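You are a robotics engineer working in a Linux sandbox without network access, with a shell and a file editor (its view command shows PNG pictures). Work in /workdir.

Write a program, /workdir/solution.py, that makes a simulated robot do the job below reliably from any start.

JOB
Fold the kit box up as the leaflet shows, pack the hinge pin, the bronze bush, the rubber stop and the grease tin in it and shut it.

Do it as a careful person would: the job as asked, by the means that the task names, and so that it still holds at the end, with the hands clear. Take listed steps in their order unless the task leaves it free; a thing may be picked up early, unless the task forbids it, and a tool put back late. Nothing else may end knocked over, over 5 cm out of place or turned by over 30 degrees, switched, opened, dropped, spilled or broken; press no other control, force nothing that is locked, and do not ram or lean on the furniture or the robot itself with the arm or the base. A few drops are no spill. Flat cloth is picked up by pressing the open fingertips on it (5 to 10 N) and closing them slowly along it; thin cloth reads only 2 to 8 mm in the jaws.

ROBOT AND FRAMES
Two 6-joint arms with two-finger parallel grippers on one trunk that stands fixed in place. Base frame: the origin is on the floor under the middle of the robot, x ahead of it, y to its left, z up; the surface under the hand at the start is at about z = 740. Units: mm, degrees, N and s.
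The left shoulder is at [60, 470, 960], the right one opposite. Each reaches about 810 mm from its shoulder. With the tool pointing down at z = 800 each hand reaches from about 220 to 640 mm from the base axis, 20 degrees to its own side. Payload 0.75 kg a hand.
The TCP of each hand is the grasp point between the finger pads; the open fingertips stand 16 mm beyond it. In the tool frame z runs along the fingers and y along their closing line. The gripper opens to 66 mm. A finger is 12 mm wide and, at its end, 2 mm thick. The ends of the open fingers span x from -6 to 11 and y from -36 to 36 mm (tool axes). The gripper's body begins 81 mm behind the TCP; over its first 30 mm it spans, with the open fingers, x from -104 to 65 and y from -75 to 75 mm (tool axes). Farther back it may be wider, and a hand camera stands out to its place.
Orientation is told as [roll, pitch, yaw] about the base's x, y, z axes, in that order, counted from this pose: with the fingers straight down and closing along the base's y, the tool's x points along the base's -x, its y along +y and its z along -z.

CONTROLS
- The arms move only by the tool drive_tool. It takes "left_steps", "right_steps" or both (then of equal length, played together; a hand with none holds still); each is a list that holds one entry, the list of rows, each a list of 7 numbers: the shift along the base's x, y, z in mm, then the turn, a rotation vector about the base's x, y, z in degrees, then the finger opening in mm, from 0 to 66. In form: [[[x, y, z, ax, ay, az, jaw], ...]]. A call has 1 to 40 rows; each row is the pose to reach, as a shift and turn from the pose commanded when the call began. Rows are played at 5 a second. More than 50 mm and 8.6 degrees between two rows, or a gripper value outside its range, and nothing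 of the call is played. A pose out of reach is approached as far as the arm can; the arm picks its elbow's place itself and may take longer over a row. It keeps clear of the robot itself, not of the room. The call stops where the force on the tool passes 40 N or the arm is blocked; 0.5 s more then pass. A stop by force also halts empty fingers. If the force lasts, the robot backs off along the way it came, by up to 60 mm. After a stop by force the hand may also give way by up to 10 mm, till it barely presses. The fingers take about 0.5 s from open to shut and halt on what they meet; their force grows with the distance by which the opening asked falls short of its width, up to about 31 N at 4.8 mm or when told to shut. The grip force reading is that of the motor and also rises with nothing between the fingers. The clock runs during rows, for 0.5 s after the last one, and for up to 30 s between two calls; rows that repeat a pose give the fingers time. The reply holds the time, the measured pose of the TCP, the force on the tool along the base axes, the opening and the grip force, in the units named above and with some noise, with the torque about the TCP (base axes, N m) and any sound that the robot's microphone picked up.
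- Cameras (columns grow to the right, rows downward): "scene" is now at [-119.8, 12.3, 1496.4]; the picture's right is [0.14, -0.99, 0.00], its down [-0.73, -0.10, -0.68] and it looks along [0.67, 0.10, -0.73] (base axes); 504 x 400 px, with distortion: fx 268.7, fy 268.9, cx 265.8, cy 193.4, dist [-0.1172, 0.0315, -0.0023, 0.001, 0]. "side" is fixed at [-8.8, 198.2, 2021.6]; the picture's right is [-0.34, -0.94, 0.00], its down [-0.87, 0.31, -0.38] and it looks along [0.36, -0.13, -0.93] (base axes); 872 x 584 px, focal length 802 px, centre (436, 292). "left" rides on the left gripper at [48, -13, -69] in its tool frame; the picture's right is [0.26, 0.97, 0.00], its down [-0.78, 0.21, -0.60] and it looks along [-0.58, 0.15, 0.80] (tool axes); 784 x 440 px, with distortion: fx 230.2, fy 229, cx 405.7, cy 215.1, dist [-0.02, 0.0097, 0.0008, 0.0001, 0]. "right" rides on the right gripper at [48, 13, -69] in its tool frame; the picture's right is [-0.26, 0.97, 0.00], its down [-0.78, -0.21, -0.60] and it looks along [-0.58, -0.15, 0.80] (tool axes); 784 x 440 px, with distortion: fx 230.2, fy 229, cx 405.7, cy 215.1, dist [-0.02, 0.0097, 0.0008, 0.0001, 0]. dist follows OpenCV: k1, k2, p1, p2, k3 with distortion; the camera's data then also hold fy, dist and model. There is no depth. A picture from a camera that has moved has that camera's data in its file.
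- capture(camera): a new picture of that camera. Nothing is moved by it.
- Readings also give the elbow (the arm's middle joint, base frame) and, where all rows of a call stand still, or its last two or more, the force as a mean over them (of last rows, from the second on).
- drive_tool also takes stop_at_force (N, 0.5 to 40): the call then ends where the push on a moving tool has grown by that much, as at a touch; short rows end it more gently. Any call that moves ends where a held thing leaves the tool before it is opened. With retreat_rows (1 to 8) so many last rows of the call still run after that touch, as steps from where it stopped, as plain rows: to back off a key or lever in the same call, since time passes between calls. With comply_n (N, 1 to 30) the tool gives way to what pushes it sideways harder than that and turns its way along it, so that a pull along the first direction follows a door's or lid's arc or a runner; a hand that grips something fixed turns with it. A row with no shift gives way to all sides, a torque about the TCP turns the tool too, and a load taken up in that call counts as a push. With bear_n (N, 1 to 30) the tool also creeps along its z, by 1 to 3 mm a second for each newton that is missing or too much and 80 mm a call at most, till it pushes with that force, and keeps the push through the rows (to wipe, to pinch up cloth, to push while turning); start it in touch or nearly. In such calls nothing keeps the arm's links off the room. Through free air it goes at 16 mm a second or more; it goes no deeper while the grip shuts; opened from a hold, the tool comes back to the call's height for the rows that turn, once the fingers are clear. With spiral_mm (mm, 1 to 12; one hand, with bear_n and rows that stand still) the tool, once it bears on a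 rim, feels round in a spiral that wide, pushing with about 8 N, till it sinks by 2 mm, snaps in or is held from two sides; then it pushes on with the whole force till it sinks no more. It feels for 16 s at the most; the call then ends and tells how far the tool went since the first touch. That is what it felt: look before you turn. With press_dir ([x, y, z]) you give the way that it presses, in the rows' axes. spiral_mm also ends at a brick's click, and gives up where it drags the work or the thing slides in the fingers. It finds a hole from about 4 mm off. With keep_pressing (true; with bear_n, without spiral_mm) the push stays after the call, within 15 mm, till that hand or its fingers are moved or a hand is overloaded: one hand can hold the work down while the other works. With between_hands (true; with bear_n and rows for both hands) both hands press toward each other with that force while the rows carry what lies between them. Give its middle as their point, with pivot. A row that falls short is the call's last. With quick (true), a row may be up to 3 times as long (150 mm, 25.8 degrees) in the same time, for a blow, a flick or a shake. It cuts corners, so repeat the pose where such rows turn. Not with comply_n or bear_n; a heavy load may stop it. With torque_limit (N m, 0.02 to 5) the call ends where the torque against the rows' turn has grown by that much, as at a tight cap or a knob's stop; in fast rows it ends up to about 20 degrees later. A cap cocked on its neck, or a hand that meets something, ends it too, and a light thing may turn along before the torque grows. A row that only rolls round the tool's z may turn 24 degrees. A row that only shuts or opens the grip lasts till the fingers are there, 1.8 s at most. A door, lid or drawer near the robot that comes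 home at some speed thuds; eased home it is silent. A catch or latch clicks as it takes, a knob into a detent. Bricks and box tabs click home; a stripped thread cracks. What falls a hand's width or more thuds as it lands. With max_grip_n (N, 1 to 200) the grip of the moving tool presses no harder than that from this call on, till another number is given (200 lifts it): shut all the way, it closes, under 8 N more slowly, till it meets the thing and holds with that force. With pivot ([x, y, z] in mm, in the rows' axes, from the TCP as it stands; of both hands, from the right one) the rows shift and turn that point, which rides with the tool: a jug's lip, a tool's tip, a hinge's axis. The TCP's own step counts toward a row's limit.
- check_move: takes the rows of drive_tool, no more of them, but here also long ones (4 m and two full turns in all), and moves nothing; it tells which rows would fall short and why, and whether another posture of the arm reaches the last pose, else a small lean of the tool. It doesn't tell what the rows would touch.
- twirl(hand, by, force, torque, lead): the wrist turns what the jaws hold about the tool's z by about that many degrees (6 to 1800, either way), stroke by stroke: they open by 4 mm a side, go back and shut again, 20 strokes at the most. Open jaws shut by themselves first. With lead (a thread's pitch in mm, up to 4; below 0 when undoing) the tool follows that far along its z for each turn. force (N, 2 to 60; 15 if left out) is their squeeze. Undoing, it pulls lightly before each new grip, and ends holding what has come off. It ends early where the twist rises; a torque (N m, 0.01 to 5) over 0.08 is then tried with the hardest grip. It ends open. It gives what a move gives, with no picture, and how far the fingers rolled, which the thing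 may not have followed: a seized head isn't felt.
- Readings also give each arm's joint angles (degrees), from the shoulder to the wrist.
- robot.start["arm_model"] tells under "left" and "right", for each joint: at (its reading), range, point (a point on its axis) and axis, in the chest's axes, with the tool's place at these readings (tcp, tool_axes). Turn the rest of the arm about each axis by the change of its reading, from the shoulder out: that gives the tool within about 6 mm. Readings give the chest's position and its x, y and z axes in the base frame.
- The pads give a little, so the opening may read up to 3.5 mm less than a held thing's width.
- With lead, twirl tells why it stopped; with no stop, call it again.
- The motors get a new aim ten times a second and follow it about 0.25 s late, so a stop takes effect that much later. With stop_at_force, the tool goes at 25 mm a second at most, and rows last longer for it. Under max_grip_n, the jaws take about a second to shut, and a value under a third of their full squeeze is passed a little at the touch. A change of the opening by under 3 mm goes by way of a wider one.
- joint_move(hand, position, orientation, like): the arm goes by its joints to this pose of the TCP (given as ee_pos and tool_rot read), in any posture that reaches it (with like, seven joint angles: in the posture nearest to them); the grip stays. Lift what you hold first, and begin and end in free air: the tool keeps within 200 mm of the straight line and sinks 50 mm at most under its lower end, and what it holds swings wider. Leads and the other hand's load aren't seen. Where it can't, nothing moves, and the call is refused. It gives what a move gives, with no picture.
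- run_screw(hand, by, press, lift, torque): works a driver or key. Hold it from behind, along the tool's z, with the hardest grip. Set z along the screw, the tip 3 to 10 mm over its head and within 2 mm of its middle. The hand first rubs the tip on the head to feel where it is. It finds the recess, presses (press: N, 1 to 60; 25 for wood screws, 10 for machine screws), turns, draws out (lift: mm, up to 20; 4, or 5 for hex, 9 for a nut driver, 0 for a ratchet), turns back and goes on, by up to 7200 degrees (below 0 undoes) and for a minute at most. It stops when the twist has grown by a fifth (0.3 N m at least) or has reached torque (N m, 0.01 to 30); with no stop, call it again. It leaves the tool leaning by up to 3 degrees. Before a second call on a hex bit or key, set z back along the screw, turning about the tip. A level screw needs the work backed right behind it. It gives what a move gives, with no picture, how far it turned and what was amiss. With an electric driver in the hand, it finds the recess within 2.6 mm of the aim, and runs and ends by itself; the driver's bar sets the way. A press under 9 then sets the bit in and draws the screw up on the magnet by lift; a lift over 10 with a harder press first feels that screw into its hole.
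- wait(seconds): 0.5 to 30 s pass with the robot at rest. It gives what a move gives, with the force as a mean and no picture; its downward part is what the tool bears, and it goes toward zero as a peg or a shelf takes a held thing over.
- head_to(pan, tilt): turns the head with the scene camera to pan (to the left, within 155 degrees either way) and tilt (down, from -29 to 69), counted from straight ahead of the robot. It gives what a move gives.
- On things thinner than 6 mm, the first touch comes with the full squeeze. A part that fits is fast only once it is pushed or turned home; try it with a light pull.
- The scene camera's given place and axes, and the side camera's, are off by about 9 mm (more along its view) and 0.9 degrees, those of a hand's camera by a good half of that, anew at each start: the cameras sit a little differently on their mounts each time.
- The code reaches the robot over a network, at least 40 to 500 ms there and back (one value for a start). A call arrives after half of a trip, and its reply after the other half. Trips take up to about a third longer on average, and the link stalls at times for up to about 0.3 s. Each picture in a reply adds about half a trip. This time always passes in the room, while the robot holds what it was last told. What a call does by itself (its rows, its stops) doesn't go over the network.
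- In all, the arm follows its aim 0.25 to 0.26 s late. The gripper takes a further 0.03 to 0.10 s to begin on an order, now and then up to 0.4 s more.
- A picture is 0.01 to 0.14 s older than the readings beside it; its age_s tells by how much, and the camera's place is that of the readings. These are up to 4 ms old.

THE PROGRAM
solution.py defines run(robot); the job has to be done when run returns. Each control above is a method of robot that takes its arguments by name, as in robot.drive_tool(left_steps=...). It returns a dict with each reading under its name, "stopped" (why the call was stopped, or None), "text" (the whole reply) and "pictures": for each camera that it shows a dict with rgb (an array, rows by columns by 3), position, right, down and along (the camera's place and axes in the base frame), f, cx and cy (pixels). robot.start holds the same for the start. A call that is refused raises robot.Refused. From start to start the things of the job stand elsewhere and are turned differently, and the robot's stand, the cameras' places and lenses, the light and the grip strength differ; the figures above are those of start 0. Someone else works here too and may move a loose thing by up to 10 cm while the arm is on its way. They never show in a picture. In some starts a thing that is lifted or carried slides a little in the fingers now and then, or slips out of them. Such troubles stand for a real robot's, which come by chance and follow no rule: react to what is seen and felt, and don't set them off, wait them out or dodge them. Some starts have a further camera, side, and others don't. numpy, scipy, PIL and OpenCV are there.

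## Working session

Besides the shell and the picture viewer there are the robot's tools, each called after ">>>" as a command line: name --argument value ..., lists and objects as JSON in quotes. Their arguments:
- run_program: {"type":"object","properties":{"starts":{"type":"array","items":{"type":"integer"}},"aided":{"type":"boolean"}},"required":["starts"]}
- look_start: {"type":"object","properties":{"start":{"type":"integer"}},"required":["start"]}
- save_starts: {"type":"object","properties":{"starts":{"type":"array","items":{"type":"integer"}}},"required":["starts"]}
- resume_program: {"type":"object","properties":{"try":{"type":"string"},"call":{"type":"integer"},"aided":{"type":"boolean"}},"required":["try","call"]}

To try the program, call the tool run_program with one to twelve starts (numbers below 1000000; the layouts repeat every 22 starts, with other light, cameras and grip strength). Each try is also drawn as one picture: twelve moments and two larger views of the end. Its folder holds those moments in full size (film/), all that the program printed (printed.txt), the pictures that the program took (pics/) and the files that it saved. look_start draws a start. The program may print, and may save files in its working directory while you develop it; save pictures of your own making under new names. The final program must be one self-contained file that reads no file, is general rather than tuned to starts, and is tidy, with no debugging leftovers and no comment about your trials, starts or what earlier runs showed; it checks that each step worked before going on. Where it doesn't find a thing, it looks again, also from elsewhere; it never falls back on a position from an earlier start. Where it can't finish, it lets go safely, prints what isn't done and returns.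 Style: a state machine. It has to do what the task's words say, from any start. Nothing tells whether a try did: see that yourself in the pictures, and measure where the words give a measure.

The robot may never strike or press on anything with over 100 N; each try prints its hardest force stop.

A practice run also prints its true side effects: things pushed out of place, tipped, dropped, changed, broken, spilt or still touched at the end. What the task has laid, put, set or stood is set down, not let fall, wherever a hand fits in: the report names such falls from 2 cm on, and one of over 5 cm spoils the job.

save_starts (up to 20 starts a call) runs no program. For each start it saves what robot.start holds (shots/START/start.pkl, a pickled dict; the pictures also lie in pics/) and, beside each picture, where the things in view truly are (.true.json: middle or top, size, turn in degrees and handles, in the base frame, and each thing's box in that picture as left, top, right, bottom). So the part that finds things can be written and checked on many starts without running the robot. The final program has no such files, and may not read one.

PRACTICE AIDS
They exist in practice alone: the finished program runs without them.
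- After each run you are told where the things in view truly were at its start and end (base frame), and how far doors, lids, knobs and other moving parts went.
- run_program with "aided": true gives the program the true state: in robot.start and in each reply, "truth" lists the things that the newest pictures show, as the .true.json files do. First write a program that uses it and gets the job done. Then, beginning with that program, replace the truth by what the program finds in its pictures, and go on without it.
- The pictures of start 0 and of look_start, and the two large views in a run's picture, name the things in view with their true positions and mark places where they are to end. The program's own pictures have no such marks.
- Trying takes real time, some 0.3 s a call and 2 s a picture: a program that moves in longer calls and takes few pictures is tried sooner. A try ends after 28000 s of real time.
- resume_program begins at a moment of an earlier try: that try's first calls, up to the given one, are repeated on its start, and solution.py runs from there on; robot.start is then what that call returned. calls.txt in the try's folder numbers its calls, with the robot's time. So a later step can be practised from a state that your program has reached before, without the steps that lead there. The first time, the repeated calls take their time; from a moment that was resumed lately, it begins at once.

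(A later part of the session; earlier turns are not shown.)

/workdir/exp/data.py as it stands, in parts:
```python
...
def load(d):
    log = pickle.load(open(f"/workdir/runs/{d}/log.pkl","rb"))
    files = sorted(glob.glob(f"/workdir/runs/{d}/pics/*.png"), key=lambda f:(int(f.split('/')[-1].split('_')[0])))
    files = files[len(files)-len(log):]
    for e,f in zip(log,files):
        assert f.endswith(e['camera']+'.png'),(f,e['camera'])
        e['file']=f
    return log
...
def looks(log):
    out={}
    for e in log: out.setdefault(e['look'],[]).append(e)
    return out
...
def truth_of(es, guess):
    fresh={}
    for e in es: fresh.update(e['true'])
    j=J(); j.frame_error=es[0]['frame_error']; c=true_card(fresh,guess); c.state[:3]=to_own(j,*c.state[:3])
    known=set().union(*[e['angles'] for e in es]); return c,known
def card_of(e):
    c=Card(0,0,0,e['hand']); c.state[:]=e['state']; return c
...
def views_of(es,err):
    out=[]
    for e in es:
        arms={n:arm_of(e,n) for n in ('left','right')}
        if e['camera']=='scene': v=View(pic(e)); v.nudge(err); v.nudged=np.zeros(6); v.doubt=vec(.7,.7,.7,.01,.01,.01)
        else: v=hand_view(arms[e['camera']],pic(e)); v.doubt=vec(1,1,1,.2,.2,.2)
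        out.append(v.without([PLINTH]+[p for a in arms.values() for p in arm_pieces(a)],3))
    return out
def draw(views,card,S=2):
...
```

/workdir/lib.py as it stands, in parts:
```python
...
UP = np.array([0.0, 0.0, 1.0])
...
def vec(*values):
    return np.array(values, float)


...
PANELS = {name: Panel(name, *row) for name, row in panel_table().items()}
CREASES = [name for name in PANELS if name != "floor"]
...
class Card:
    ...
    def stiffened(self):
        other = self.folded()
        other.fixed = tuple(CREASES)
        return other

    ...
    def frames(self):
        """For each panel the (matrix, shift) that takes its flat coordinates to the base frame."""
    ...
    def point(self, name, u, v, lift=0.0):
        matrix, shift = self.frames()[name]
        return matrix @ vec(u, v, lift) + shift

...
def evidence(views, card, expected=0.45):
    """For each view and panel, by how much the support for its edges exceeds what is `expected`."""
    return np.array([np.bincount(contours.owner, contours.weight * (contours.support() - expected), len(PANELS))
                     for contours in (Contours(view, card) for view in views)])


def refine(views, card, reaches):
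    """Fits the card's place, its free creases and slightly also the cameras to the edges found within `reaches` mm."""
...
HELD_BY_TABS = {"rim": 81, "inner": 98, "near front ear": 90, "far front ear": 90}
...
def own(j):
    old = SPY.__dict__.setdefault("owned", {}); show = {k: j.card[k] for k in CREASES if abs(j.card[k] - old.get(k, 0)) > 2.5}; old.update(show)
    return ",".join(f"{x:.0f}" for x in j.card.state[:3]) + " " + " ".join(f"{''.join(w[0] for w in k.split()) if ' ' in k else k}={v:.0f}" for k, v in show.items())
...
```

```bash
cd /workdir && cat src/30_sight.py src/32_track.py; cat exp/un.py exp/data.py
```

```text
# ---------------------------------------------------------------- seeing

FINGER_OUTLINE = (((14.6, 11.45, -10), (9.3, 0.4, 16)), ((9.3, 0, 16), (-1, 0, 16)), ((-1, 0, 16), (-13.05, 3.1, -20)))


class View:
    """A picture with its camera, whose place can be corrected."""

    def __init__(self, picture):
        self.picture = picture
        self.eye = np.array(picture["position"], float)
        axes = np.stack([picture[k] for k in ("right", "down", "along")], 1)
        self.axes = Rotation.from_matrix(axes).as_matrix()
        self.doubt, self.nudged = vec(1, 1, 1, 0.2, 0.2, 0.2), np.zeros(6)
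        self.rgb = cv2.GaussianBlur(np.asarray(picture["rgb"], np.float32), (0, 0), 0.7)
        self.light = self.rgb.mean(2)
        self.tan = self.rgb[..., 0] - self.rgb[..., 2]
        self.hue = self.tan / (self.light + 10)
        self.hidden = np.zeros(self.light.shape, np.float32)

    def nudge(self, by):
        self.eye, self.axes, self.nudged = self.eye + by[:3], turn(by[3:]) @ self.axes, self.nudged + by

    def without(self, pieces, margin):
        """A copy that leaves out what these point clouds hide, with a margin in pixels."""
        view, hidden = copy(self), np.zeros_like(self.hidden)
        for piece in pieces:
            pixels = self.project(piece[(piece - self.eye) @ self.axes[:, 2] > 5])
            if len(pixels) and np.linalg.norm(piece - self.eye, axis=1).min() > 16:
                cv2.fillConvexPoly(hidden, cv2.convexHull(pixels.round().astype(np.int32)), 1)
        view.hidden = self.hidden + cv2.dilate(hidden, np.ones((2 * margin + 1,) * 2))
        return view

    def project(self, points):
        c = self.picture
        local = (points - self.eye) @ self.axes
        depth = np.maximum(local[..., 2], 0.35 * np.hypot(local[..., 0], local[..., 1]) + 1e-6)
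        x, y = local[..., 0] / depth, local[..., 1] / depth
        k1, k2, p1, p2, k3 = c.get("dist", np.zeros(5))
        r = x * x + y * y
        bulge = 1 + r * (k1 + r * (k2 + r * k3))
        x, y = x * bulge + 2 * p1 * x * y + p2 * (r + 2 * x * x), y * bulge + p1 * (r + 2 * y * y) + 2 * p2 * x * y
        return np.stack([c["cx"] + c["f"] * x, c["cy"] + c.get("fy", c["f"]) * y], -1)

    def shows(self, pixels):
        return ((pixels > 2) & (pixels < vec(*self.light.shape[::-1]) - 3)).all(-1) & (sample(self.hidden, pixels) == 0)

    def across(self, points, along, outward):
        """Pixels of edge points and the unit normals of the edges in the picture."""
        pixels = self.project(points)
        tangent = self.project(points + 0.1 * along) - pixels
        normals = unit(tangent[:, ::-1] * vec(1, -1) + 1e-12)
        sense = ((self.project(points + 0.1 * outward) - pixels) * normals).sum(1)
        return pixels, normals * np.where(sense < 0, -1, 1)[:, None]

    def slopes(self, points, normals):
        """Pixels across each edge per mm that its point moves, and per unit that the camera is nudged."""
        pixels = self.project(points)
        per_mm = np.stack([((self.project(points + 0.1 * e) - pixels) * normals).sum(1) * 10 for e in np.eye(3)], 1)
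        return per_mm, -np.hstack([per_mm, np.cross(points - self.eye, per_mm) * RAD])

    def from_above(self, xs, ys, height):
        """The picture laid on a level plane, rows along x; also which cells it shows."""
        grid = np.stack(np.broadcast_arrays(xs[:, None], ys[None, :], height), -1)
        pixels = self.project(grid).astype(np.float32)
        return cv2.remap(self.rgb, pixels[..., 0], pixels[..., 1], cv2.INTER_LINEAR), self.shows(pixels)


def peaks(response, offsets, weight=1.0):
    """Sub-pixel offset and height of the best peak in each row."""
    inner = response[:, 1:-1]
    tops = (inner >= response[:, :-2]) & (inner >= response[:, 2:])
    score = (response * weight)[:, 1:-1] * tops
    best, rows = score.argmax(1) + 1, np.arange(len(response))
    a, b, c = response[rows, best - 1], response[rows, best], response[rows, best + 1]
    shift = np.clip(0.5 * (a - c) / (a - 2 * b + c - 1e-9), -1, 1)
    return offsets[best] + shift * (offsets[1] - offsets[0]), score.max(1)


def fit_flat(view, card, doubt, reaches):
    """Moves the camera until the flat card's outline fits. Gives the fit's information matrix or None."""
    points, outward, _ = card.edges()
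    beside = np.isfinite(card.hits(view.eye, points + 6 * outward)).any(0)
    points, outward = points[~beside], outward[~beside]
    points[:, 2] += np.where(((view.eye - points) * outward).sum(1) > 0, -HALF, HALF)
    along = np.cross(UP, outward)
    pixels, normals = view.across(points, along, outward)
    shown = view.shows(pixels)
    if shown.sum() < 40:
        return None
    lit = cv2.erode(view.light, np.ones((5, 5))) > 0.22 * np.percentile(view.light, 85)
    hue, axes = np.where(lit, cv2.blur(view.hue, (3, 3)), np.nan), view.axes

    def contrast(tilt):
        view.axes = turn(tilt) @ axes
        moved = view.project(points[shown])
        return np.nansum(np.clip(sample(hue, moved - 6 * normals[shown]) - sample(hue, moved + 6 * normals[shown]), -0.5, 0.5))

    tilt = max((axes @ vec(a, b, 0) for a, b in product(range(-6, 7), repeat=2)), key=contrast)
    view.axes = axes
    view.nudge(np.r_[0, 0, 0, tilt])
    for reach in reaches:
        pixels, normals = view.across(points, along, outward)
        offsets = np.arange(-reach - 3, reach + 3.1, 0.5)
        line = pixels[:, None] + normals[:, None] * offsets[:, None]
        tan, light, tint = (sample(image, line) for image in (view.tan, view.light, view.hue))
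        plain = (tint[:, :-12] - tint[:, 12:] > 0.25) & (light[:, 12:] > 0.25 * light[:, :-12])
        found, strength = peaks(tan[:, 5:-7] - tan[:, 7:-5], offsets[6:-6], plain)
        good = view.shows(pixels) & (strength > 4)
        if good.sum() < 40:
            return None
        slope, step, scale = view.slopes(points[good], normals[good])[1], np.zeros(6), reach
        for _ in range(6):
            weight = 1 / (1 + ((found[good] - slope @ step) / scale) ** 2)
            information = slope.T @ (slope * weight[:, None])
            step = np.linalg.solve(information + np.diag(doubt ** -2), slope.T @ (weight * found[good]) - view.nudged / doubt ** 2)
            scale = max(0.6, reach / 8, scale / 2)
        view.nudge(step)
    close = np.abs(found[good] - slope @ step) < 0.8
    return information if close.sum() > max(40, 0.7 * good.sum()) else None


def fit_mount(arm, pictures):
    """Shift and turn of the hand camera on its mount, from the open fingers in its pictures; with information."""
    view = View(dict(pictures[0], rgb=np.mean([p["rgb"] for p in pictures], 0)))
    view.eye, view.axes = arm.mount
    points, along = [], []
    for s in (1, -1):
        for ends in FINGER_OUTLINE:
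            a, b = (np.array(ends) + vec(0, 33, 0)) * vec(1, s, 1)
            points += [a + (b - a) * part for part in np.linspace(0.15, 0.85, 9)]
            along += [unit(b - a) * s] * 9
    points, along = np.array(points), np.array(along)
    outward = np.cross(unit(points - view.eye), along)
    normals = view.across(points, along, outward)[1]
    shifts = np.stack(np.meshgrid(*[np.arange(-18, 18.1, 1.2)] * 3), -1).reshape(-1, 1, 3)
    pixels, shade = view.project(points - shifts), np.log(np.clip(view.light, 10, 80))
    total = np.r_[shifts[(sample(shade, pixels + 4 * normals) - sample(shade, pixels - 4 * normals)).sum(1).argmax(), 0], 0, 0, 0]
    view.nudge(total)
    prior = vec(4, 4, 5, 0.3, 0.3, 0.3) ** -2
    for reach in (8, 5, 3, 3):
        pixels, normals = view.across(points, along, outward)
        offsets = np.arange(-reach - 1, reach + 1.1, 0.5)
        light = sample(view.light, pixels[:, None] + normals[:, None] * offsets[:, None])
        found = peaks(light[:, 4:] - light[:, :-4], offsets[2:-2])[0]
        slope, step = view.slopes(points, normals)[1], np.zeros(6)
        for scale in (reach, 2, 1):
            weight = 1 / (1 + ((found - slope @ step) / scale) ** 2)
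            information = slope.T @ (slope * weight[:, None]) + np.diag(prior)
            step = np.linalg.solve(information, slope.T @ (weight * found) - prior * total)
        view.nudge(step)
        total += step
    return total, information


def hand_view(arm, picture):
    """The view of a hand camera, placed as well as the arm's errors are known."""
    view = View(picture)
    axes = view.axes @ Rotation.from_matrix(arm.mount[1]).as_matrix().T
    view.joints = arm.solve(Pose(view.eye + axes @ (TIP - arm.mount[0]), axes, 0))
    tcp, true_axes = arm.chain(arm.true_joints(view.joints))[2:]
    view.eye = tcp + true_axes @ (arm.mount[0] + arm.mount_error[:3])
    view.axes = true_axes @ turn(arm.mount_error[3:]) @ axes.T @ view.axes
    return view


ERROR_DOUBT = vec(1, 1, 1, 2, 2, 2, 0.01, 0.2, 0.2, 0.25, 0.25, 0.25, 0.01, 0.1, 0.15, 0.5, 0.5, 0.5)


def calibrate(arms, pictures, card):
    """Finds both arms' errors and the card's place from hand pictures of the flat card.

    Gives the number of pictures that fitted for each arm."""
    size = 24 * len(arms) + 3
    fixed, pull, rows, counts = np.zeros((size, size)), np.zeros(size), [], []
    fixed[-3:, -3:] = np.diag(vec(20, 20, 3) ** -2)
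    for index, arm in enumerate(arms):
        joints, mount = slice(24 * index, 24 * index + 18), slice(24 * index + 18, 24 * index + 24)
        fixed[joints, joints] = np.diag(ERROR_DOUBT ** -2)
        pull[joints] = -arm.errors / ERROR_DOUBT ** 2
        arm.mount_error, fixed[mount, mount] = fit_mount(arm, pictures[arm])
        counts.append(0)
        for picture in pictures[arm]:
            view = hand_view(arm, picture)
            eye, axes = view.eye, view.axes
            information = fit_flat(view, card, vec(15, 15, 15, 3, 3, 3), (20, 10, 5, 3, 3))
            if information is None:
                continue
            points, spins, _, tool = arm.chain(arm.true_joints(view.joints))
            slope = np.zeros((6, size))
            slope[:, joints] = np.vstack([np.cross(spins, eye - points).T * RAD, spins.T]) @ arm.error_basis(view.joints)
            slope[:, mount] = np.kron(np.eye(2), tool)
            slope[0, -3] = slope[1, -2] = -1
            slope[:, -1] = -np.r_[np.cross(UP, eye - card.at(0, 0, 0)) * RAD, UP]
            spread = np.linalg.inv(information + 1e-4 * np.eye(6)) + np.diag(vec(0.7, 0.7, 0.5, 0.15, 0.15, 0.15) ** 2)
            rows.append((slope, np.r_[view.eye - eye, rotvec(view.axes @ axes.T)], np.linalg.inv(spread)))
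            counts[-1] += 1
    trust = np.ones(len(rows))
    for _ in range(5):
        found = np.linalg.solve(fixed + sum(t * a.T @ w @ a for t, (a, _, w) in zip(trust, rows)),
                                pull + sum(t * a.T @ w @ b for t, (a, b, w) in zip(trust, rows)))
        trust = [1 / (1 + (a @ found - b) @ w @ (a @ found - b) / 20) for a, b, w in rows]
    for a, b, w in rows: note("cal", (a @ found - b).round(1), round((a @ found - b) @ w @ (a @ found - b), 1))  # DEV
    for index, arm in enumerate(arms):
        arm.errors = arm.errors + found[24 * index:24 * index + 18]
        arm.mount_error = arm.mount_error + found[24 * index + 18:24 * index + 24]
    card.state[:3] += found[-3:]
    return counts


# ---------------------------------------------------------------- following the card

EDGE_PARENT = np.array([list(PANELS).index(panel.parent or "floor") for panel in PANELS.values()])[EDGE_OWNER]
Sighting = namedtuple("Sighting", "card evidence sure")


def dot(a, b):
    return (a * b).sum(-1)


def brightness(normals):
    """Logarithm of the light that card facing these ways gets from above."""
    return np.log(np.interp(normals[:, 2], (-1, 0, 1), (0.15, 0.35, 1)))


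class Contours:
    """The card's edges that a view should show, each against the table or against lighter or darker card."""

    def __init__(self, view, card):
        points, outward, faces = card.edges()
        sight, along = unit(points - view.eye), np.cross(faces, outward)
        inside_seen = dot(faces, sight) < 0
        faces = (faces * np.where(inside_seen, 1, -1)[:, None])[np.searchsorted(EDGE_OWNER, np.arange(len(PANELS)))]
        beside = unit(np.cross(along, sight))
        beside *= np.sign(dot(beside, outward))[:, None]
        beyond = card.hits(view.eye, np.vstack([points + by * beside for by in (-3, 1, 5)]))
        inner, close, outer = np.where(np.isfinite(beyond).any(0), beyond.argmin(0), -1).reshape(3, -1)
        face, cut, behind = brightness(faces[inner]), brightness(outward) - 0.3, brightness(faces[outer])
        far_rim = (dot(outward, sight) < 0) & ((outer < 0) | (np.abs(cut - behind) > np.abs(cut - face)))
        ridge = EDGE_CREASED & (outer == EDGE_PARENT)
        points = points + HALF * np.select([ridge[:, None], EDGE_CREASED[:, None], far_rim[:, None]],
                                           [faces[inner] + faces[outer], 1.3 * beside, -faces[inner]], faces[inner])
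        pixels, normals = view.across(points, along, beside)
        shown = ((inner == EDGE_OWNER) | (EDGE_CREASED & (inner == EDGE_PARENT))) & (close == outer)
        shown &= (outer < 0) | ((np.abs(face - behind) > 0.4) & np.where(ridge, ~inside_seen, beyond.min(0)[-len(points):] > 0))
        shown &= view.shows(pixels)
        self.view, self.owner, self.points = view, EDGE_OWNER[shown], points[shown]
        self.pixels, self.normals = pixels[shown], normals[shown]
        self.sense = np.where(outer < 0, 0, np.sign(face - behind))[shown, None]
        shadowed = (outer >= 0) & (outward[:, 2] < -0.7)
        spacing = np.linalg.norm(view.project(points + 4 * along) - pixels, axis=1)
        self.weight = (np.minimum(1, spacing / 3) * np.where(shadowed, 0.3, 1))[shown]

    def profiles(self, offsets, apart):
        """Across each edge: the contrast between samples `apart` places apart, and a value that falls at the edge."""
        line = self.pixels[:, None] + self.normals[:, None] * offsets[:, None]
        tan, light = sample(self.view.tan, line), sample(self.view.light, line) + 10
        inside, outside = light[:, :-apart], light[:, apart:]
        against_table = tan[:, :-apart] / inside - tan[:, apart:] / np.maximum(inside, outside)
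        return np.where(self.sense, self.sense * np.log(inside / outside), against_table), np.where(self.sense, self.sense * light, tan)

    def support(self):
        """From 0 to 1, how plainly the picture shows each edge."""
        return np.clip(self.profiles(vec(-2.5, -1.2, 2.5, 1.2), 2)[0] / vec(0.4, 0.3), 0, 1).mean(1)

    def offsets(self, reach):
        """Pixels from each edge to where the picture has it, and the weight of that find."""
        offsets = np.arange(-reach - 2, reach + 2.1, 0.5)
        contrast, value = self.profiles(offsets, 8)
        found, strength = peaks(value[:, 3:-5] - value[:, 5:-3], offsets[4:-4], (contrast > 0.2) / (1 + (offsets[4:-4] / reach) ** 2))
        return found, self.weight * (strength > 2)


def evidence(views, card, expected=0.45):
    """For each view and panel, by how much the support for its edges exceeds what is `expected`."""
    return np.array([np.bincount(contours.owner, contours.weight * (contours.support() - expected), len(PANELS))
                     for contours in (Contours(view, card) for view in views)])


def refine(views, card, reaches):
    """Fits the card's place, its free creases and slightly also the cameras to the edges found within `reaches` mm."""
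    size, start = len(card.state), card.state.copy()
    doubt = np.r_[15, 15, 3, [4 if card.is_free(crease) else 1e-6 for crease in CREASES], np.concatenate([view.doubt for view in views])]
    for reach in reaches:
        slopes, found, weights, spans = [], [], [], []
        for index, view in enumerate(views):
            contours = Contours(view, card)
            span = max(2, round(reach * view.picture["f"] / np.linalg.norm(card.at(0, 0, 0) - view.eye)))
            per_mm, per_nudge = view.slopes(contours.points, contours.normals)
            slope = np.zeros((len(per_mm), len(doubt)))
            slope[:, :size] = dot(card.motions(contours.points, contours.owner), per_mm).T
            slope[:, size + 6 * index:][:, :6] = per_nudge
            for column, values in zip((slopes, found, weights, spans), (slope, *contours.offsets(span), [span] * len(slope))):
                column.append(values)
        slope, found, weight, span = map(np.concatenate, (slopes, found, weights, spans))
        moved, step = np.concatenate([card.state - start] + [view.nudged for view in views]), np.zeros(len(doubt))
        for scale in (1, 0.5, 0.3, 0.3):
            weighted = slope.T * weight / (1 + ((found - slope @ step) / (scale * span)) ** 2) ** 2
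            step = np.linalg.solve(weighted @ slope + np.diag(doubt ** -2), weighted @ found - moved / doubt ** 2)
        card.state += step[:size] * (doubt[:size] > 1)
        for view, nudge in zip(views, step[size:].reshape(-1, 6)):
            view.nudge(nudge)


def scan(views, card, crease):
    """The card with this crease at the angle that the views bear out best."""
    angles = np.r_[card[crease], -62 if "ear" in crease else 2:125:4.0]
    options = [card.folded({crease: angle}) for angle in angles]
    options = options[:1] + [option for option in options[1:] if option.edges()[0][:, 2].min() > TABLE - 2]
    return max(options, key=lambda option: evidence(views, option).sum() - min(4, abs(option[crease] - card[crease]) / 5))


def track(views, guess):
    """The card as the views show it, starting from a guess."""
    card = guess.folded()
    for view in views:
        view.nudge(-view.nudged)
    refine(views, card, (16, 8, 4, 2))
    for _ in range(2):
        fitted = card.state
        for index, crease in enumerate(CREASES, 1):
            if guess.is_free(crease) and np.minimum(evidence(views, card, 0.7)[:, index], 0).sum() < -2:
                card = scan(views, card, crease)
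        if (card.state == fitted).all():
            break
        refine(views, card, (4, 2))
    return Sighting(card, evidence(views, card).sum(), evidence(views, card, 0.75).sum() > 0)
"""Unaided runs: pictures only."""
from data import *
import json, os, lib
lib.note=lambda *a:None
def pics(d):
    out=[]
    for f in sorted(glob.glob(f'/workdir/runs/{d}/pics/*.png'),key=lambda f:int(os.path.basename(f).split('_')[0])):
        n,cam=os.path.basename(f)[:-4].split('_')
        if int(n): out.append(dict(n=int(n),camera=cam,file=f,data={k:np.array(v) if isinstance(v,list) else v for k,v in json.load(open(f[:-3]+'json')).items()}))
    return out
class R: Refused=KeyError; start=pickle.load(open('/workdir/shots/0/start.pkl','rb'))
def surveyed(P):
    j=Job(Spy(R())); arms=j.body.arms
    shapes=[Card(420,0,yaw,hand) for hand in (1,-1) for yaw in range(-88,90,4)]
    j.card=find_card(View(pic(P[0])),shapes); ps={a:[pic(e) for e in P[1:15] if e['camera']==a.name] for a in arms}
    for _ in range(2): calibrate(arms,ps,j.card)
    s=View(pic(P[15])); fit_flat(s,j.card,vec(14,9,14,1,1,1),(5,3,2,2)); j.scene_error,j.leaflet=s.nudged,find_leaflet(s)
    j.lid_arm,j.front_arm=arms[::j.card.hand]; return j
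def groups(P):
    G=[]
    for e in P[16:]:
        if G and G[-1][-1]['n']==e['n']-1 and e['camera']!='scene': G[-1].append(e)
        else: G.append([e])
    return G
def uviews(j,g):
    for e in g:
        if e['camera']!='scene': a=getattr(j.body,e['camera']); a.joints=hand_view(a,pic(e)).joints
    out=[]
    for e in g:
        j.picture=lambda c:pic(e); out.append(j.view(None if e['camera']=='scene' else getattr(j.body,e['camera'])))
    return out
import pickle, glob, numpy as np, cv2, sys
sys.path.insert(0,'/workdir')
from lib import *
def load(d):
    log = pickle.load(open(f"/workdir/runs/{d}/log.pkl","rb"))
    files = sorted(glob.glob(f"/workdir/runs/{d}/pics/*.png"), key=lambda f:(int(f.split('/')[-1].split('_')[0])))
    files = files[len(files)-len(log):]
    for e,f in zip(log,files):
        assert f.endswith(e['camera']+'.png'),(f,e['camera'])
        e['file']=f
    return log
def pic(e): return dict(e['data'], rgb=cv2.imread(e['file'])[...,::-1].copy())
def arm_of(e,name):
    a=Arm.__new__(Arm); a.name=name; a.side=1 if name=='left' else -1; a.shoulder=vec(60,470*a.side,960)
    a.joints,a.opening,a.errors,a.mount_error,a.mount=e['arms'][name]; return a
def looks(log):
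    out={}
    for e in log: out.setdefault(e['look'],[]).append(e)
    return out
if __name__=='__main__':
    for k,es in looks(load(sys.argv[1])).items(): print(k,es[0]['tag'],''.join(e['camera'][0] for e in es),end=' | ')
class J: pass
def truth_of(es, guess):
    fresh={}
    for e in es: fresh.update(e['true'])
    j=J(); j.frame_error=es[0]['frame_error']; c=true_card(fresh,guess); c.state[:3]=to_own(j,*c.state[:3])
    known=set().union(*[e['angles'] for e in es]); return c,known
def card_of(e):
    c=Card(0,0,0,e['hand']); c.state[:]=e['state']; return c
def scene_error(L):
    if 'scene_error' in L[max(L)][0]: return L[max(L)][0]['scene_error']
    v=View(pic(L[0][0])); assert fit_flat(v,card_of(L[1][0]),vec(14,9,14,1,1,1),(5,3,2,2)) is not None; return v.nudged
def views_of(es,err):
    out=[]
    for e in es:
        arms={n:arm_of(e,n) for n in ('left','right')}
        if e['camera']=='scene': v=View(pic(e)); v.nudge(err); v.nudged=np.zeros(6); v.doubt=vec(.7,.7,.7,.01,.01,.01)
        else: v=hand_view(arms[e['camera']],pic(e)); v.doubt=vec(1,1,1,.2,.2,.2)
        out.append(v.without([PLINTH]+[p for a in arms.values() for p in arm_pieces(a)],3))
    return out
def draw(views,card,S=2):
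    row=[]
    for v in views:
        c=Contours(v,card); sup=c.support(); scene=v.light.shape[1]<600
        x0,y0,k=(166,140,3) if scene else (100,0,1)
        im=v.picture['rgb'][...,::-1].copy(); im[v.hidden>0,0]=120
        im=cv2.resize(im[y0:y0+360//k,x0:x0+600//k],None,fx=k*S,fy=k*S,interpolation=cv2.INTER_CUBIC)
        for p,s,n in zip(c.pixels,sup,c.sense[:,0]):
            cv2.circle(im,tuple(int(x) for x in ((p-(x0,y0)+.5)*k*S-.5).round()),1,(0,0,255) if s<.45 else (255,255,0) if n else (0,255,0),-1)
        row.append(im if scene else im[::-1,::-1])
    return np.hstack(row+[row[0]*0]*(3-len(row)))
def job_at(d, name):
    """An offline Job as it was at a mark."""
    import base64
    log=load(d); n,s=pickle.load(open(f'/workdir/runs/{d}/marks.pkl','rb'))[name]
    class R: Refused=KeyError; start=pickle.load(open('/workdir/shots/0/start.pkl','rb'))
    spy=Spy(R()); j=Job(spy); restore(j,base64.b64encode(pickle.dumps((name,n,s))))
    if not hasattr(j.card,"fixed"): j.card.fixed=tuple(HELD_BY_TABS)
    if j.leaflet is None: j.leaflet=find_leaflet(views_of([log[0]],j.scene_error)[0])
    return j
```

```bash
cd /workdir/exp && cat > w4.py <<'E'
from data import *
import lib; lib.note=lambda *a:None
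ims=[]
for run in sys.argv[1:]:
    L=looks(load(run))
    for k,es in L.items():
        tag=es[0]['tag'] or ''
        if 'wiin' in tag and len(es)==3 and L[k+1][0]['tag']==tag:
            wing='near wing' if tag[0]=='n' else 'far wing'; P=PANELS[wing]
            guess=card_of(es[0]); guess.fixed=tuple(HELD_BY_TABS); est=card_of(L[k+1][0]); vs=views_of(es,es[0]['scene_error'])
            true,known=truth_of(es,est); M,s=true.frames()['lid']; B=M@np.stack([P.way,V,UP],1)
            pt=lambda c:c.point(wing,128*P.way[0],246)
            v=vs[1]; v.doubt=vec(1,1,1,1,1,1)*1e-3; own=est.stiffened(); own.fixed=tuple(c for c in CREASES if c not in(wing,'back'))
            refine([v],own,(12,8,4,2,2))
            print(run[:3],run[9:],tag,'true-est',(pt(true)-pt(est))@B,'own-est',(pt(own)-pt(est))@B,'d',own.state[:3]-est.state[:3],f"wing {est[wing]:.0f} {own[wing]:.0f} {true[wing]:.0f} back {est['back']:.0f} {own['back']:.0f} {true['back']:.0f} lid {est['lid']:.0f} {true['lid']:.0f} ev {evidence([v],est).sum():.0f} {evidence([v],own).sum():.0f}")
            if run.endswith(('53','23')): ims.append(draw([v],est,1)[:,:600])
if ims: ims+=[ims[0]*0]*(len(ims)%2); cv2.imwrite('/tmp/a.png',np.vstack([np.hstack(ims[i:i+2]) for i in range(0,min(6,len(ims)),2)]))
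E
python3 w4.py 063_start53 063_start23 063_start26 063_start27 063_start29 063_start32 063_start34 063_start35 062_start53 062_start26
```

```text
063 53 newiin0 true-est [-1.2  0.3 -0. ] own-est [-0.8 -1.9  1.4] d [-0.4 -2.5  0.2] wing 75 77 76 back 43 43 43 lid -1 -1 ev 30 34
063 53 fawiin0 true-est [ 1.   0.2 -0.2] own-est [ 0.4 -2.4  1.4] d [ 1.1 -3.4  0. ] wing 78 79 78 back 38 38 38 lid -1 -1 ev 42 60
063 53 fawiin1 true-est [ 1.6  0.2 -0.3] own-est [ 0.8 -1.6  0.9] d [ 1.1 -2.5  0.1] wing 80 80 80 back 41 41 41 lid 0 0 ev 49 60
063 23 newiin0 true-est [-1.3 -0.6  0.9] own-est [ 0.3  0.4 -0.3] d [-1.  -0.2  0.2] wing 77 77 79 back 42 42 42 lid -0 -0 ev 34 33
063 23 newiin1 true-est [-0.9 -0.2  0.4] own-est [-0.9 -2.4  1.1] d [-1.   4.4  0.4] wing 78 79 79 back 41 40 41 lid 2 2 ev 43 52
063 23 fawiin0 true-est [ 2.4 -0.3  0. ] own-est [ 0.2  1.8 -0.9] d [ 1.3 -1.9 -0.3] wing 80 80 78 back 40 40 40 lid -1 -1 ev 43 49
063 26 newiin0 true-est [-0.6 -0.1  0.3] own-est [-0.1 -0.2 -0.3] d [-0.8  0.8  0.2] wing 77 78 78 back 42 41 42 lid -0 -0 ev 44 44
063 26 fawiin0 true-est [ 1.6 -0.4  0. ] own-est [ 1.6 -0.5  0.3] d [-0.2  0.1  0.3] wing 78 77 77 back 39 39 39 lid -1 -1 ev 48 43
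063 27 newiin0 true-est [ 1.1  0.6 -0.5] own-est [-1.1 -1.1  0.8] d [ 0.9  1.4 -0.1] wing 79 80 80 back 42 42 42 lid 0 0 ev 50 54
063 27 fawiin0 true-est [ 1.1  1.  -1.1] own-est [-0.6 -2.9  1.1] d [-0.4  4.4 -0.1] wing 83 83 80 back 39 39 39 lid -1 -1 ev 29 46
063 29 newiin0 true-est [-0.2  0.7 -0.6] own-est [ 0.5 -1.5  1. ] d [-1.6 -2.4 -0.3] wing 79 80 80 back 41 41 41 lid 0 0 ev 38 50
063 29 fawiin0 true-est [ 1.4  0.4 -0.5] own-est [ 0.4 -0.9  0.4] d [ 0.1 -1.4  0.1] wing 79 79 78 back 39 39 39 lid -1 -1 ev 53 55
063 32 newiin0 true-est [-0.9  0.6 -0.4] own-est [ 0.3 -1.5  0.8] d [-1.5 -2.8 -0.3] wing 79 79 80 back 41 41 41 lid 0 0 ev 46 53
063 32 fawiin0 true-est [ 1.4 -0.4  0.3] own-est [-0.5  3.5 -1.7] d [0.3 4.5 0.2] wing 79 79 79 back 39 40 39 lid -1 -1 ev 8 45
063 34 newiin0 true-est [-0.5  0.1 -0.2] own-est [-0.7 -1.1  0.8] d [ 0.4 -1.6  0. ] wing 80 80 79 back 42 42 42 lid -0 -0 ev 41 44
063 34 fawiin0 true-est [ 1.6 -0.4  0.3] own-est [ 0.8  1.2 -0.6] d [1.6 1.2 0.2] wing 78 78 78 back 40 40 40 lid -1 -1 ev 46 50
063 35 newiin0 true-est [-0.7  0.2 -0.1] own-est [-1.4 -1.7  0.9] d [ 0.9 -3.2 -0.4] wing 80 78 80 back 43 43 43 lid -1 -1 ev 19 33
063 35 fawiin0 true-est [ 0.7 -0.4  0.4] own-est [ 0.3  0.3 -0.3] d [0.3 0.3 0. ] wing 77 77 78 back 41 41 41 lid -1 -1 ev 57 58
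062 53 newiin0 true-est [-1.1  0.7 -0.5] own-est [-0.5 -1.9  1.3] d [-0.2 -2.7  0. ] wing 79 80 80 back 43 42 43 lid -1 -1 ev 41 43
062 53 fawiin0 true-est [ 1.2  0.  -0.1] own-est [ 0.7 -2.6  1.2] d [ 0.9 -3.7  0. ] wing 80 80 79 back 38 37 38 lid -1 -1 ev 41 61
062 26 newiin0 true-est [-0.4  0.1  0.1] own-est [-0.1 -0.  -0.3] d [-0.7  0.3  0.1] wing 78 79 80 back 42 41 42 lid -0 -0 ev 47 47
062 26 fawiin0 true-est [ 1.1 -0.1 -0.1] own-est [ 1.  -0.5  0.3] d [-0.3  0.2  0.3] wing 79 78 77 back 40 40 40 lid -1 -1 ev 46 46
```

View /tmp/a.png

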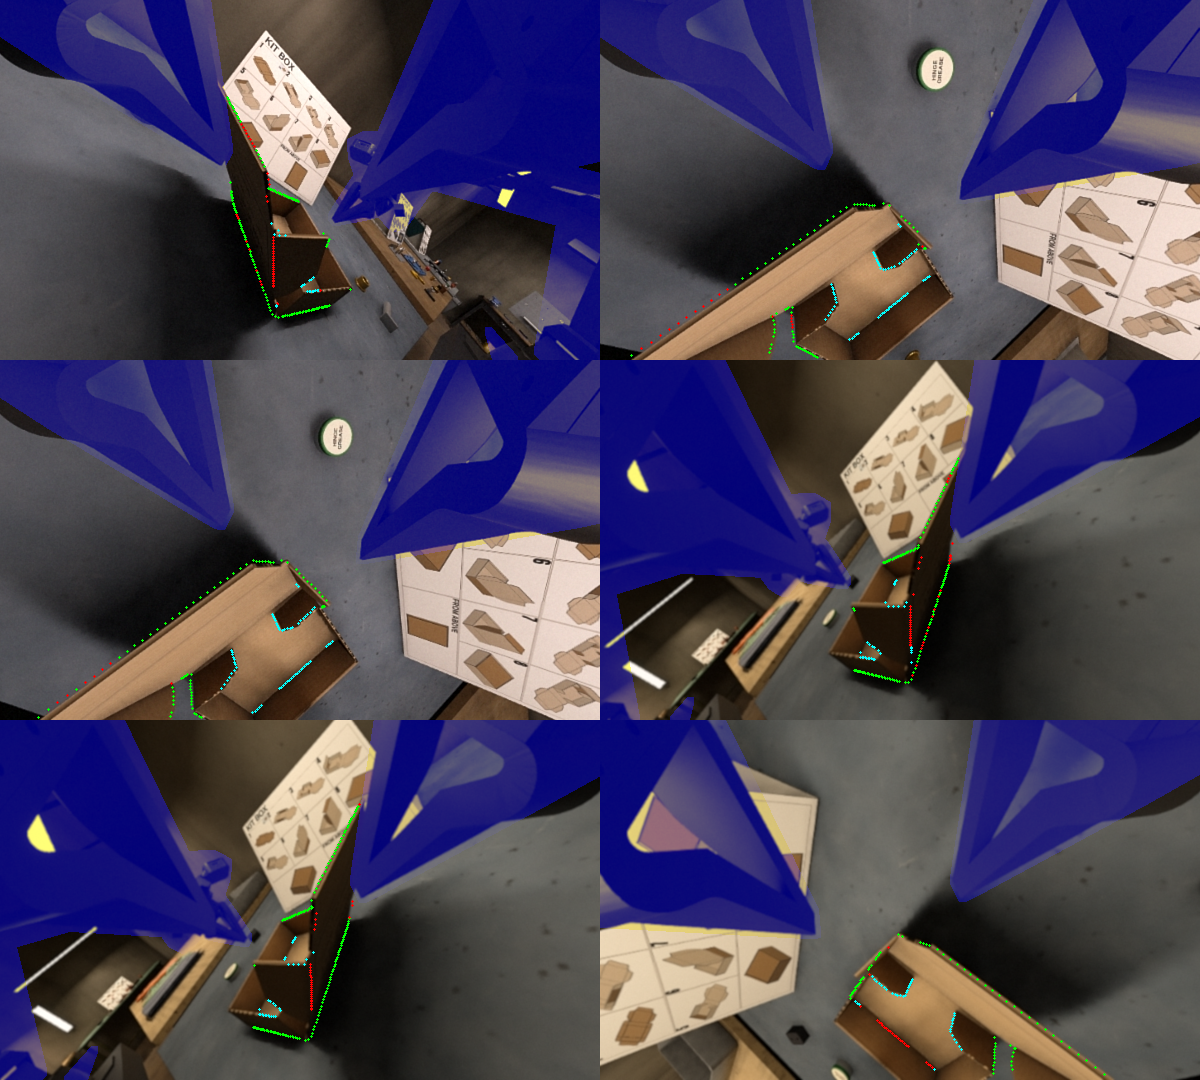

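```bash
cd /workdir && ls src bak && wc -l src/*.py && cat src/35_moves.py
```

```text
bak:
e9_049.py
solution_057.py
solution_059.py
src_049
src_050
src_052
src_053
src_054
src_056
src_057
src_058
src_062

src:
00_head.py
10_arm.py
20_card.py
22_parts.py
25_room.py
30_sight.py
32_track.py
33_find.py
35_moves.py
40_job.py
50_states.py
    56 src/00_head.py
   268 src/10_arm.py
   197 src/20_card.py
    55 src/22_parts.py
    67 src/25_room.py
   210 src/30_sight.py
   119 src/32_track.py
   108 src/33_find.py
   184 src/35_moves.py
   693 src/40_job.py
   105 src/50_states.py
  2062 total


# ---------------------------------------------------------------- folding moves

CREASE_TORQUE = 1.0
U, V = vec(1, 0, 0), vec(0, 1, 0)


def ray(degrees):
    return vec(cos(degrees), sin(degrees))


class Stance:
    """Poses of a hand whose fingers close across a crease, told by distance from the crease and height.

    `camera` is the hand camera's side in card coordinates; the fingers point `lean` degrees away from it."""

    def __init__(self, card, panel, along, camera, lean):
        self.card, self.panel, self.camera, self.lean = card, PANELS[panel], camera, lean
        self.origin, self.outward = self.panel.crease + along * np.abs(self.panel.axis), self.panel.way

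    def pose(self, out, height, roll=0, jaw=66, finger=0, along=0, push=(0, 0)):
        """`finger` is 1 to place the outer fingertip, -1 the inner one. A roll above 0 lowers the outer finger."""
        outward, camera = self.card.axes @ self.outward, self.card.axes @ self.camera
        down = -UP * cos(roll) - outward * sin(roll)
        tip = self.card.at(*self.origin) + out * outward + (max(height, 1) + 5 * abs(sin(self.lean))) * UP + along * camera
        return Pose(tip - finger * jaw / 2 * (outward * cos(roll) - UP * sin(roll)),
                    tool_axes(down * cos(self.lean) - camera * sin(self.lean), camera), jaw, push[0] * outward + push[1] * UP)

    def place(self, pose, finger=0):
        """Distance from the crease, height and way along the crease of a fingertip."""
        outward, closing = self.card.axes @ self.outward, pose.axes[:, 1]
        tip = pose.tip + finger * np.sign(closing @ outward) * closing * pose.jaw / 2 - self.card.at(*self.origin)
        return vec(tip @ outward, tip[2] - 5 * abs(sin(self.lean)), tip @ self.card.axes @ self.camera)


def pressing(card, u, v, heading, tilt, spin):
    """Shut fingers on the card, the hand leaning toward `heading` (0: away from the robot, 90: toward the lid)."""
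    frame = turn(UP * heading) @ turn([0, tilt, 0]) @ turn(UP * spin)
    return Pose(card.at(u, v, 4 + 5 * sin(tilt) * abs(cos(spin))), tool_axes(card.axes @ -frame[:, 2], card.axes @ frame[:, 0]), 0)


def grasping(middle, heading, lean, roll, jaw):
    """Fingers on both sides of a part's middle, closing across `heading`, their ends just over what it lies on."""
    frame = turn(UP * heading) @ turn([roll, 0, 0]) @ turn([0, lean, 0])
    height = 4 + 5 * abs(sin(lean)) + jaw / 2 * abs(sin(roll)) - PART_MIDDLE
    return Pose(middle + frame[:, 2] * height / frame[2, 2], tool_axes(-frame[:, 2], frame[:, 0]), jaw)


def side_path(stance, angles):
    """The outer finger carries a side's free edge round its crease."""
    panel, poses = stance.panel, []
    for angle in angles:
        bite = np.interp(angle, (25, 80, 110), (12, 15, 11))
        tip = vec(0, HALF) + panel.depth * ray(angle) + HALF * ray(angle - 90) - bite * ray(max(angle, 85))
        force = CREASE_TORQUE * panel.width * min(1, (angle - 20) / 90) / (panel.depth - bite)
        poses.append(stance.pose(*tip, 0, 66, 1, push=force * ray(angle + 90)))
    return poses


def ear_path(stance, first, last):
    """The outer fingertip sweeps an ear round its crease, low down, so that the side wall hardly gives way."""
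    poses = [stance.pose(np.interp(first, (-45, -15), (58, 44)), 16, 3, 66, 1, np.interp(first, (-45, -15), (29, 36)))]
    for angle in (min(first, -15), -15, 5, 25, 45, 70, 95, 120, 140, last, last):
        out, along = vec(1, 0) + 44 * ray(90 + angle) + (2 + 5 * sin(angle)) * ray(angle)
        pose = stance.pose(out, 16, np.interp(angle, (30, 120), (3, -14)), np.interp(angle, (0, 45, 95, 140), (62, 36, 26, 0)), 1, along)
        poses.append(pose.pushing(-1.2 * stance.card.axes @ (stance.outward * cos(angle) + stance.camera * sin(angle))))
    return poses


def lid_point(back, lid, lever=143):
    return vec(0, HALF) + 49 * ray(back) + lever * ray(back + lid)


def flap_grip(stance, back, lid, flap, pull=0, jaw=0):
    """The fingers clamped on the flap's edge, pulling the lid taut."""
    slope = back + lid + flap
    return stance.pose(*(lid_point(back, lid) + 25 * ray(slope)), 90 - slope, jaw, push=pull * ray(back + lid + 15))


def flap_approach(stance, back, lid, flap):
    """The fingers scoop the flap off the table, or else come at it edge on, and clamp it."""
    grip = flap_grip(stance, back, lid, max(flap, 54 - back - lid))
    if back + lid < 6:
        return [stance.pose(out, height, 36, jaw, 1) for out, height, jaw in ((240, 3, 50), (221, 3, 50), (210, 14, 25))] + [grip]
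    return [grip.backed(30).with_jaw(66), grip.with_jaw(66), grip]


def hoist_path(stance, start):
    """The fingers swing the lid up by its flap till the back wall stands."""
    return [flap_grip(stance, back, 8, flap, 4) for back, flap in ((12, 40), (30, 30), (48, 20), (64, 8), (78, -4), (90, -15))
            if back > min(start, 80)]


def lowering_path(stance):
    """They follow it back down to where it rests, and let go."""
    return [flap_grip(stance, *row) for row in ((75, 4, -10, 2), (60, 2, 0, 1), (46, 0, 8), (46, 0, 8, 0, 50))]


def flap_path(stance):
    """They fold the flap in, with the lid half raised."""
    return [flap_grip(stance, back, 0, flap) for back, flap in ((45, 60), (42, 85), (40, 108))]


def wing_pose(card, wing, point, angle, skew, jaw):
    """The fingers reach down the raised lid to a `point` outward of and over a wing's crease.

    They close across a wing folded by `angle`, and come `skew` degrees from the side of its free edge."""
    panel, (axes, shift) = PANELS[wing], card.frames()["lid"]
    tip, edgeward = (panel.way * outward + UP * over for outward, over in (point, ray(angle)))
    along = -V * cos(skew) - edgeward * sin(skew)
    return Pose(axes @ (panel.crease + 38 * V + tip) + shift, tool_axes(axes @ along, axes @ edgeward * -panel.way[0]), jaw)


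def wing_turn_path(card, wing):
    """The fingers clamp a wing and turn it as far as they have room over the lid.

    Gives the open pose at the start, the way there and the way back."""
    def clamp(angle, jaw=0):
        return wing_pose(card, wing, 28 * ray(angle), angle, np.interp(angle, (40, 125), (5, 30)), jaw)

    first = card[wing]
    return clamp(first, 50), [*map(clamp, np.linspace(first, 135, 12))], [clamp(115), clamp(95), clamp(75), clamp(75, 30)]


def wing_squeeze_path(card, wing):
    """One finger behind the lid and one on the wing's free edge roll the wing over and squeeze it flat."""
    def pinch(fold):
        front, back = 41 * ray(fold) + 3 * ray(fold - 90), vec(-25, -4)
        angle = -np.arctan2(*(front - back)) / RAD
        return wing_pose(card, wing, (front + back) / 2, angle, -angle / 3, np.linalg.norm(front - back) - 8)

    rolling = [pinch(fold) for fold in np.linspace(card[wing], 128, 6)]
    flat = [wing_pose(card, wing, (-27, over), -3, 1, jaw) for over, jaw in ((11, 24), (8, 16), (5, 8), (2, 0))]
    return rolling[0].with_jaw(66), rolling + flat, [rolling[-1].with_jaw(66)]


def lid_push(stance, back, lid, lever=52, push=(0, 0)):
    """The inner fingertip on the lid's back; the outer one is on the back wall once that stands."""
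    tip = lid_point(back, lid, lever) + 2 * ray(back + lid - 90)
    span = tip - (2, 36) if back >= 90 else 66 * ray(110)
    return stance.pose(*tip, np.arctan2(span[1], -span[0]) / RAD, min(66, np.linalg.norm(span)), -1, push=push)


def flap_push(stance, lid, flap, push=(0, 0)):
    """The shut fingers, coming from the front wall's side, on the back of the flap."""
    out, height = lid_point(90, lid) + 25 * ray(90 + lid + flap) + 2.5 * ray(lid + flap)
    return stance.pose(-153 - out, height, 55, 0, push=push)


def roll_pose(stance, front, rim, inner, lever, roll, wall=None, push=(0, 0)):
    """The inner finger on the inner wall, `lever` from its crease; the outer one behind a front wall at `wall` degrees."""
    slope = front + rim + inner
    edge = vec(0, HALF) + 49 * ray(front) + 7 * ray(front + rim) + 45.5 * ray(slope) + HALF * ray(slope - 90)
    tip = edge - (45.5 - lever) * ray(max(slope, 113 - roll))
    jaw = 0 if wall is None else (HALF - (tip - (0, HALF)) @ ray(wall - 90)) / (ray(-roll) @ ray(wall - 90))
    return stance.pose(*tip, roll, jaw, -1, push=push)


def raise_path(stance):
    """The shut fingers get under the inner wall's edge and carry the front wall up."""
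    return [stance.pose(112, 2.5, 35, 0), stance.pose(99, 3, 35, 0)] + [
        roll_pose(stance, front, 15, inner, 32, 35, None, (-1.2, lift)) for front, inner, lift in (
            (0, 13, 2), (3, 37, 2), (18, 49, 1), (42, 49, 0), (62, 45, 0), (77, 40, -1), (88, 36, -1))]


def brake_path(stance):
    """The fingers clamp the inner wall and the rim flat and turn them, so that only the rim's crease can fold."""
    return [stance.pose(*(vec(0, HALF) + 46 * ray(front)), roll, 0, push=(0, -down)) for front, roll, down in (
        (48, 35, 0), (45, 20, 5), (38, 10, 8), (30, 0, 8), (22, -10, 8), (15, -20, 8), (12, -28, 8))]


def roll_path(stance):
    """The outer finger stands the front wall up; the inner one rolls the inner wall over and drags it down."""
    return [stance.pose(*(vec(0, HALF) + 36 * ray(front) + 2 * ray(front - 90)), 35, 66, 1, push=(-inward, 0))
            for front, inward in ((15, 0), (40, 1), (65, 2), (88, 3))] + [
        stance.pose(2, height, roll, jaw, 1, push=(-2, -down)) for height, roll, jaw, down in (
            (36, 35, 38, 2), (33, 25, 36, 5), (29, 15, 33, 6), (21, 7, 32, 4), (15, 0, 27, 2))]


def lock_path(stance):
    """The fingers squeeze the double wall, rock it outward to lift its tabs over the floor and inward to seat them."""
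    return [stance.pose(2, height, roll, max(jaw, 9), 1, push=(-1, -down)).with_jaw(jaw) for height, roll, jaw, down in (
        (11, 0, 26, 2), (10, 4, 18, 2), (10, 8, 0, 2), (10, 12, 0, 2), (10, 0, 0, 3), (10, -6, 0, 6), (10, -12, 0, 6))]
```

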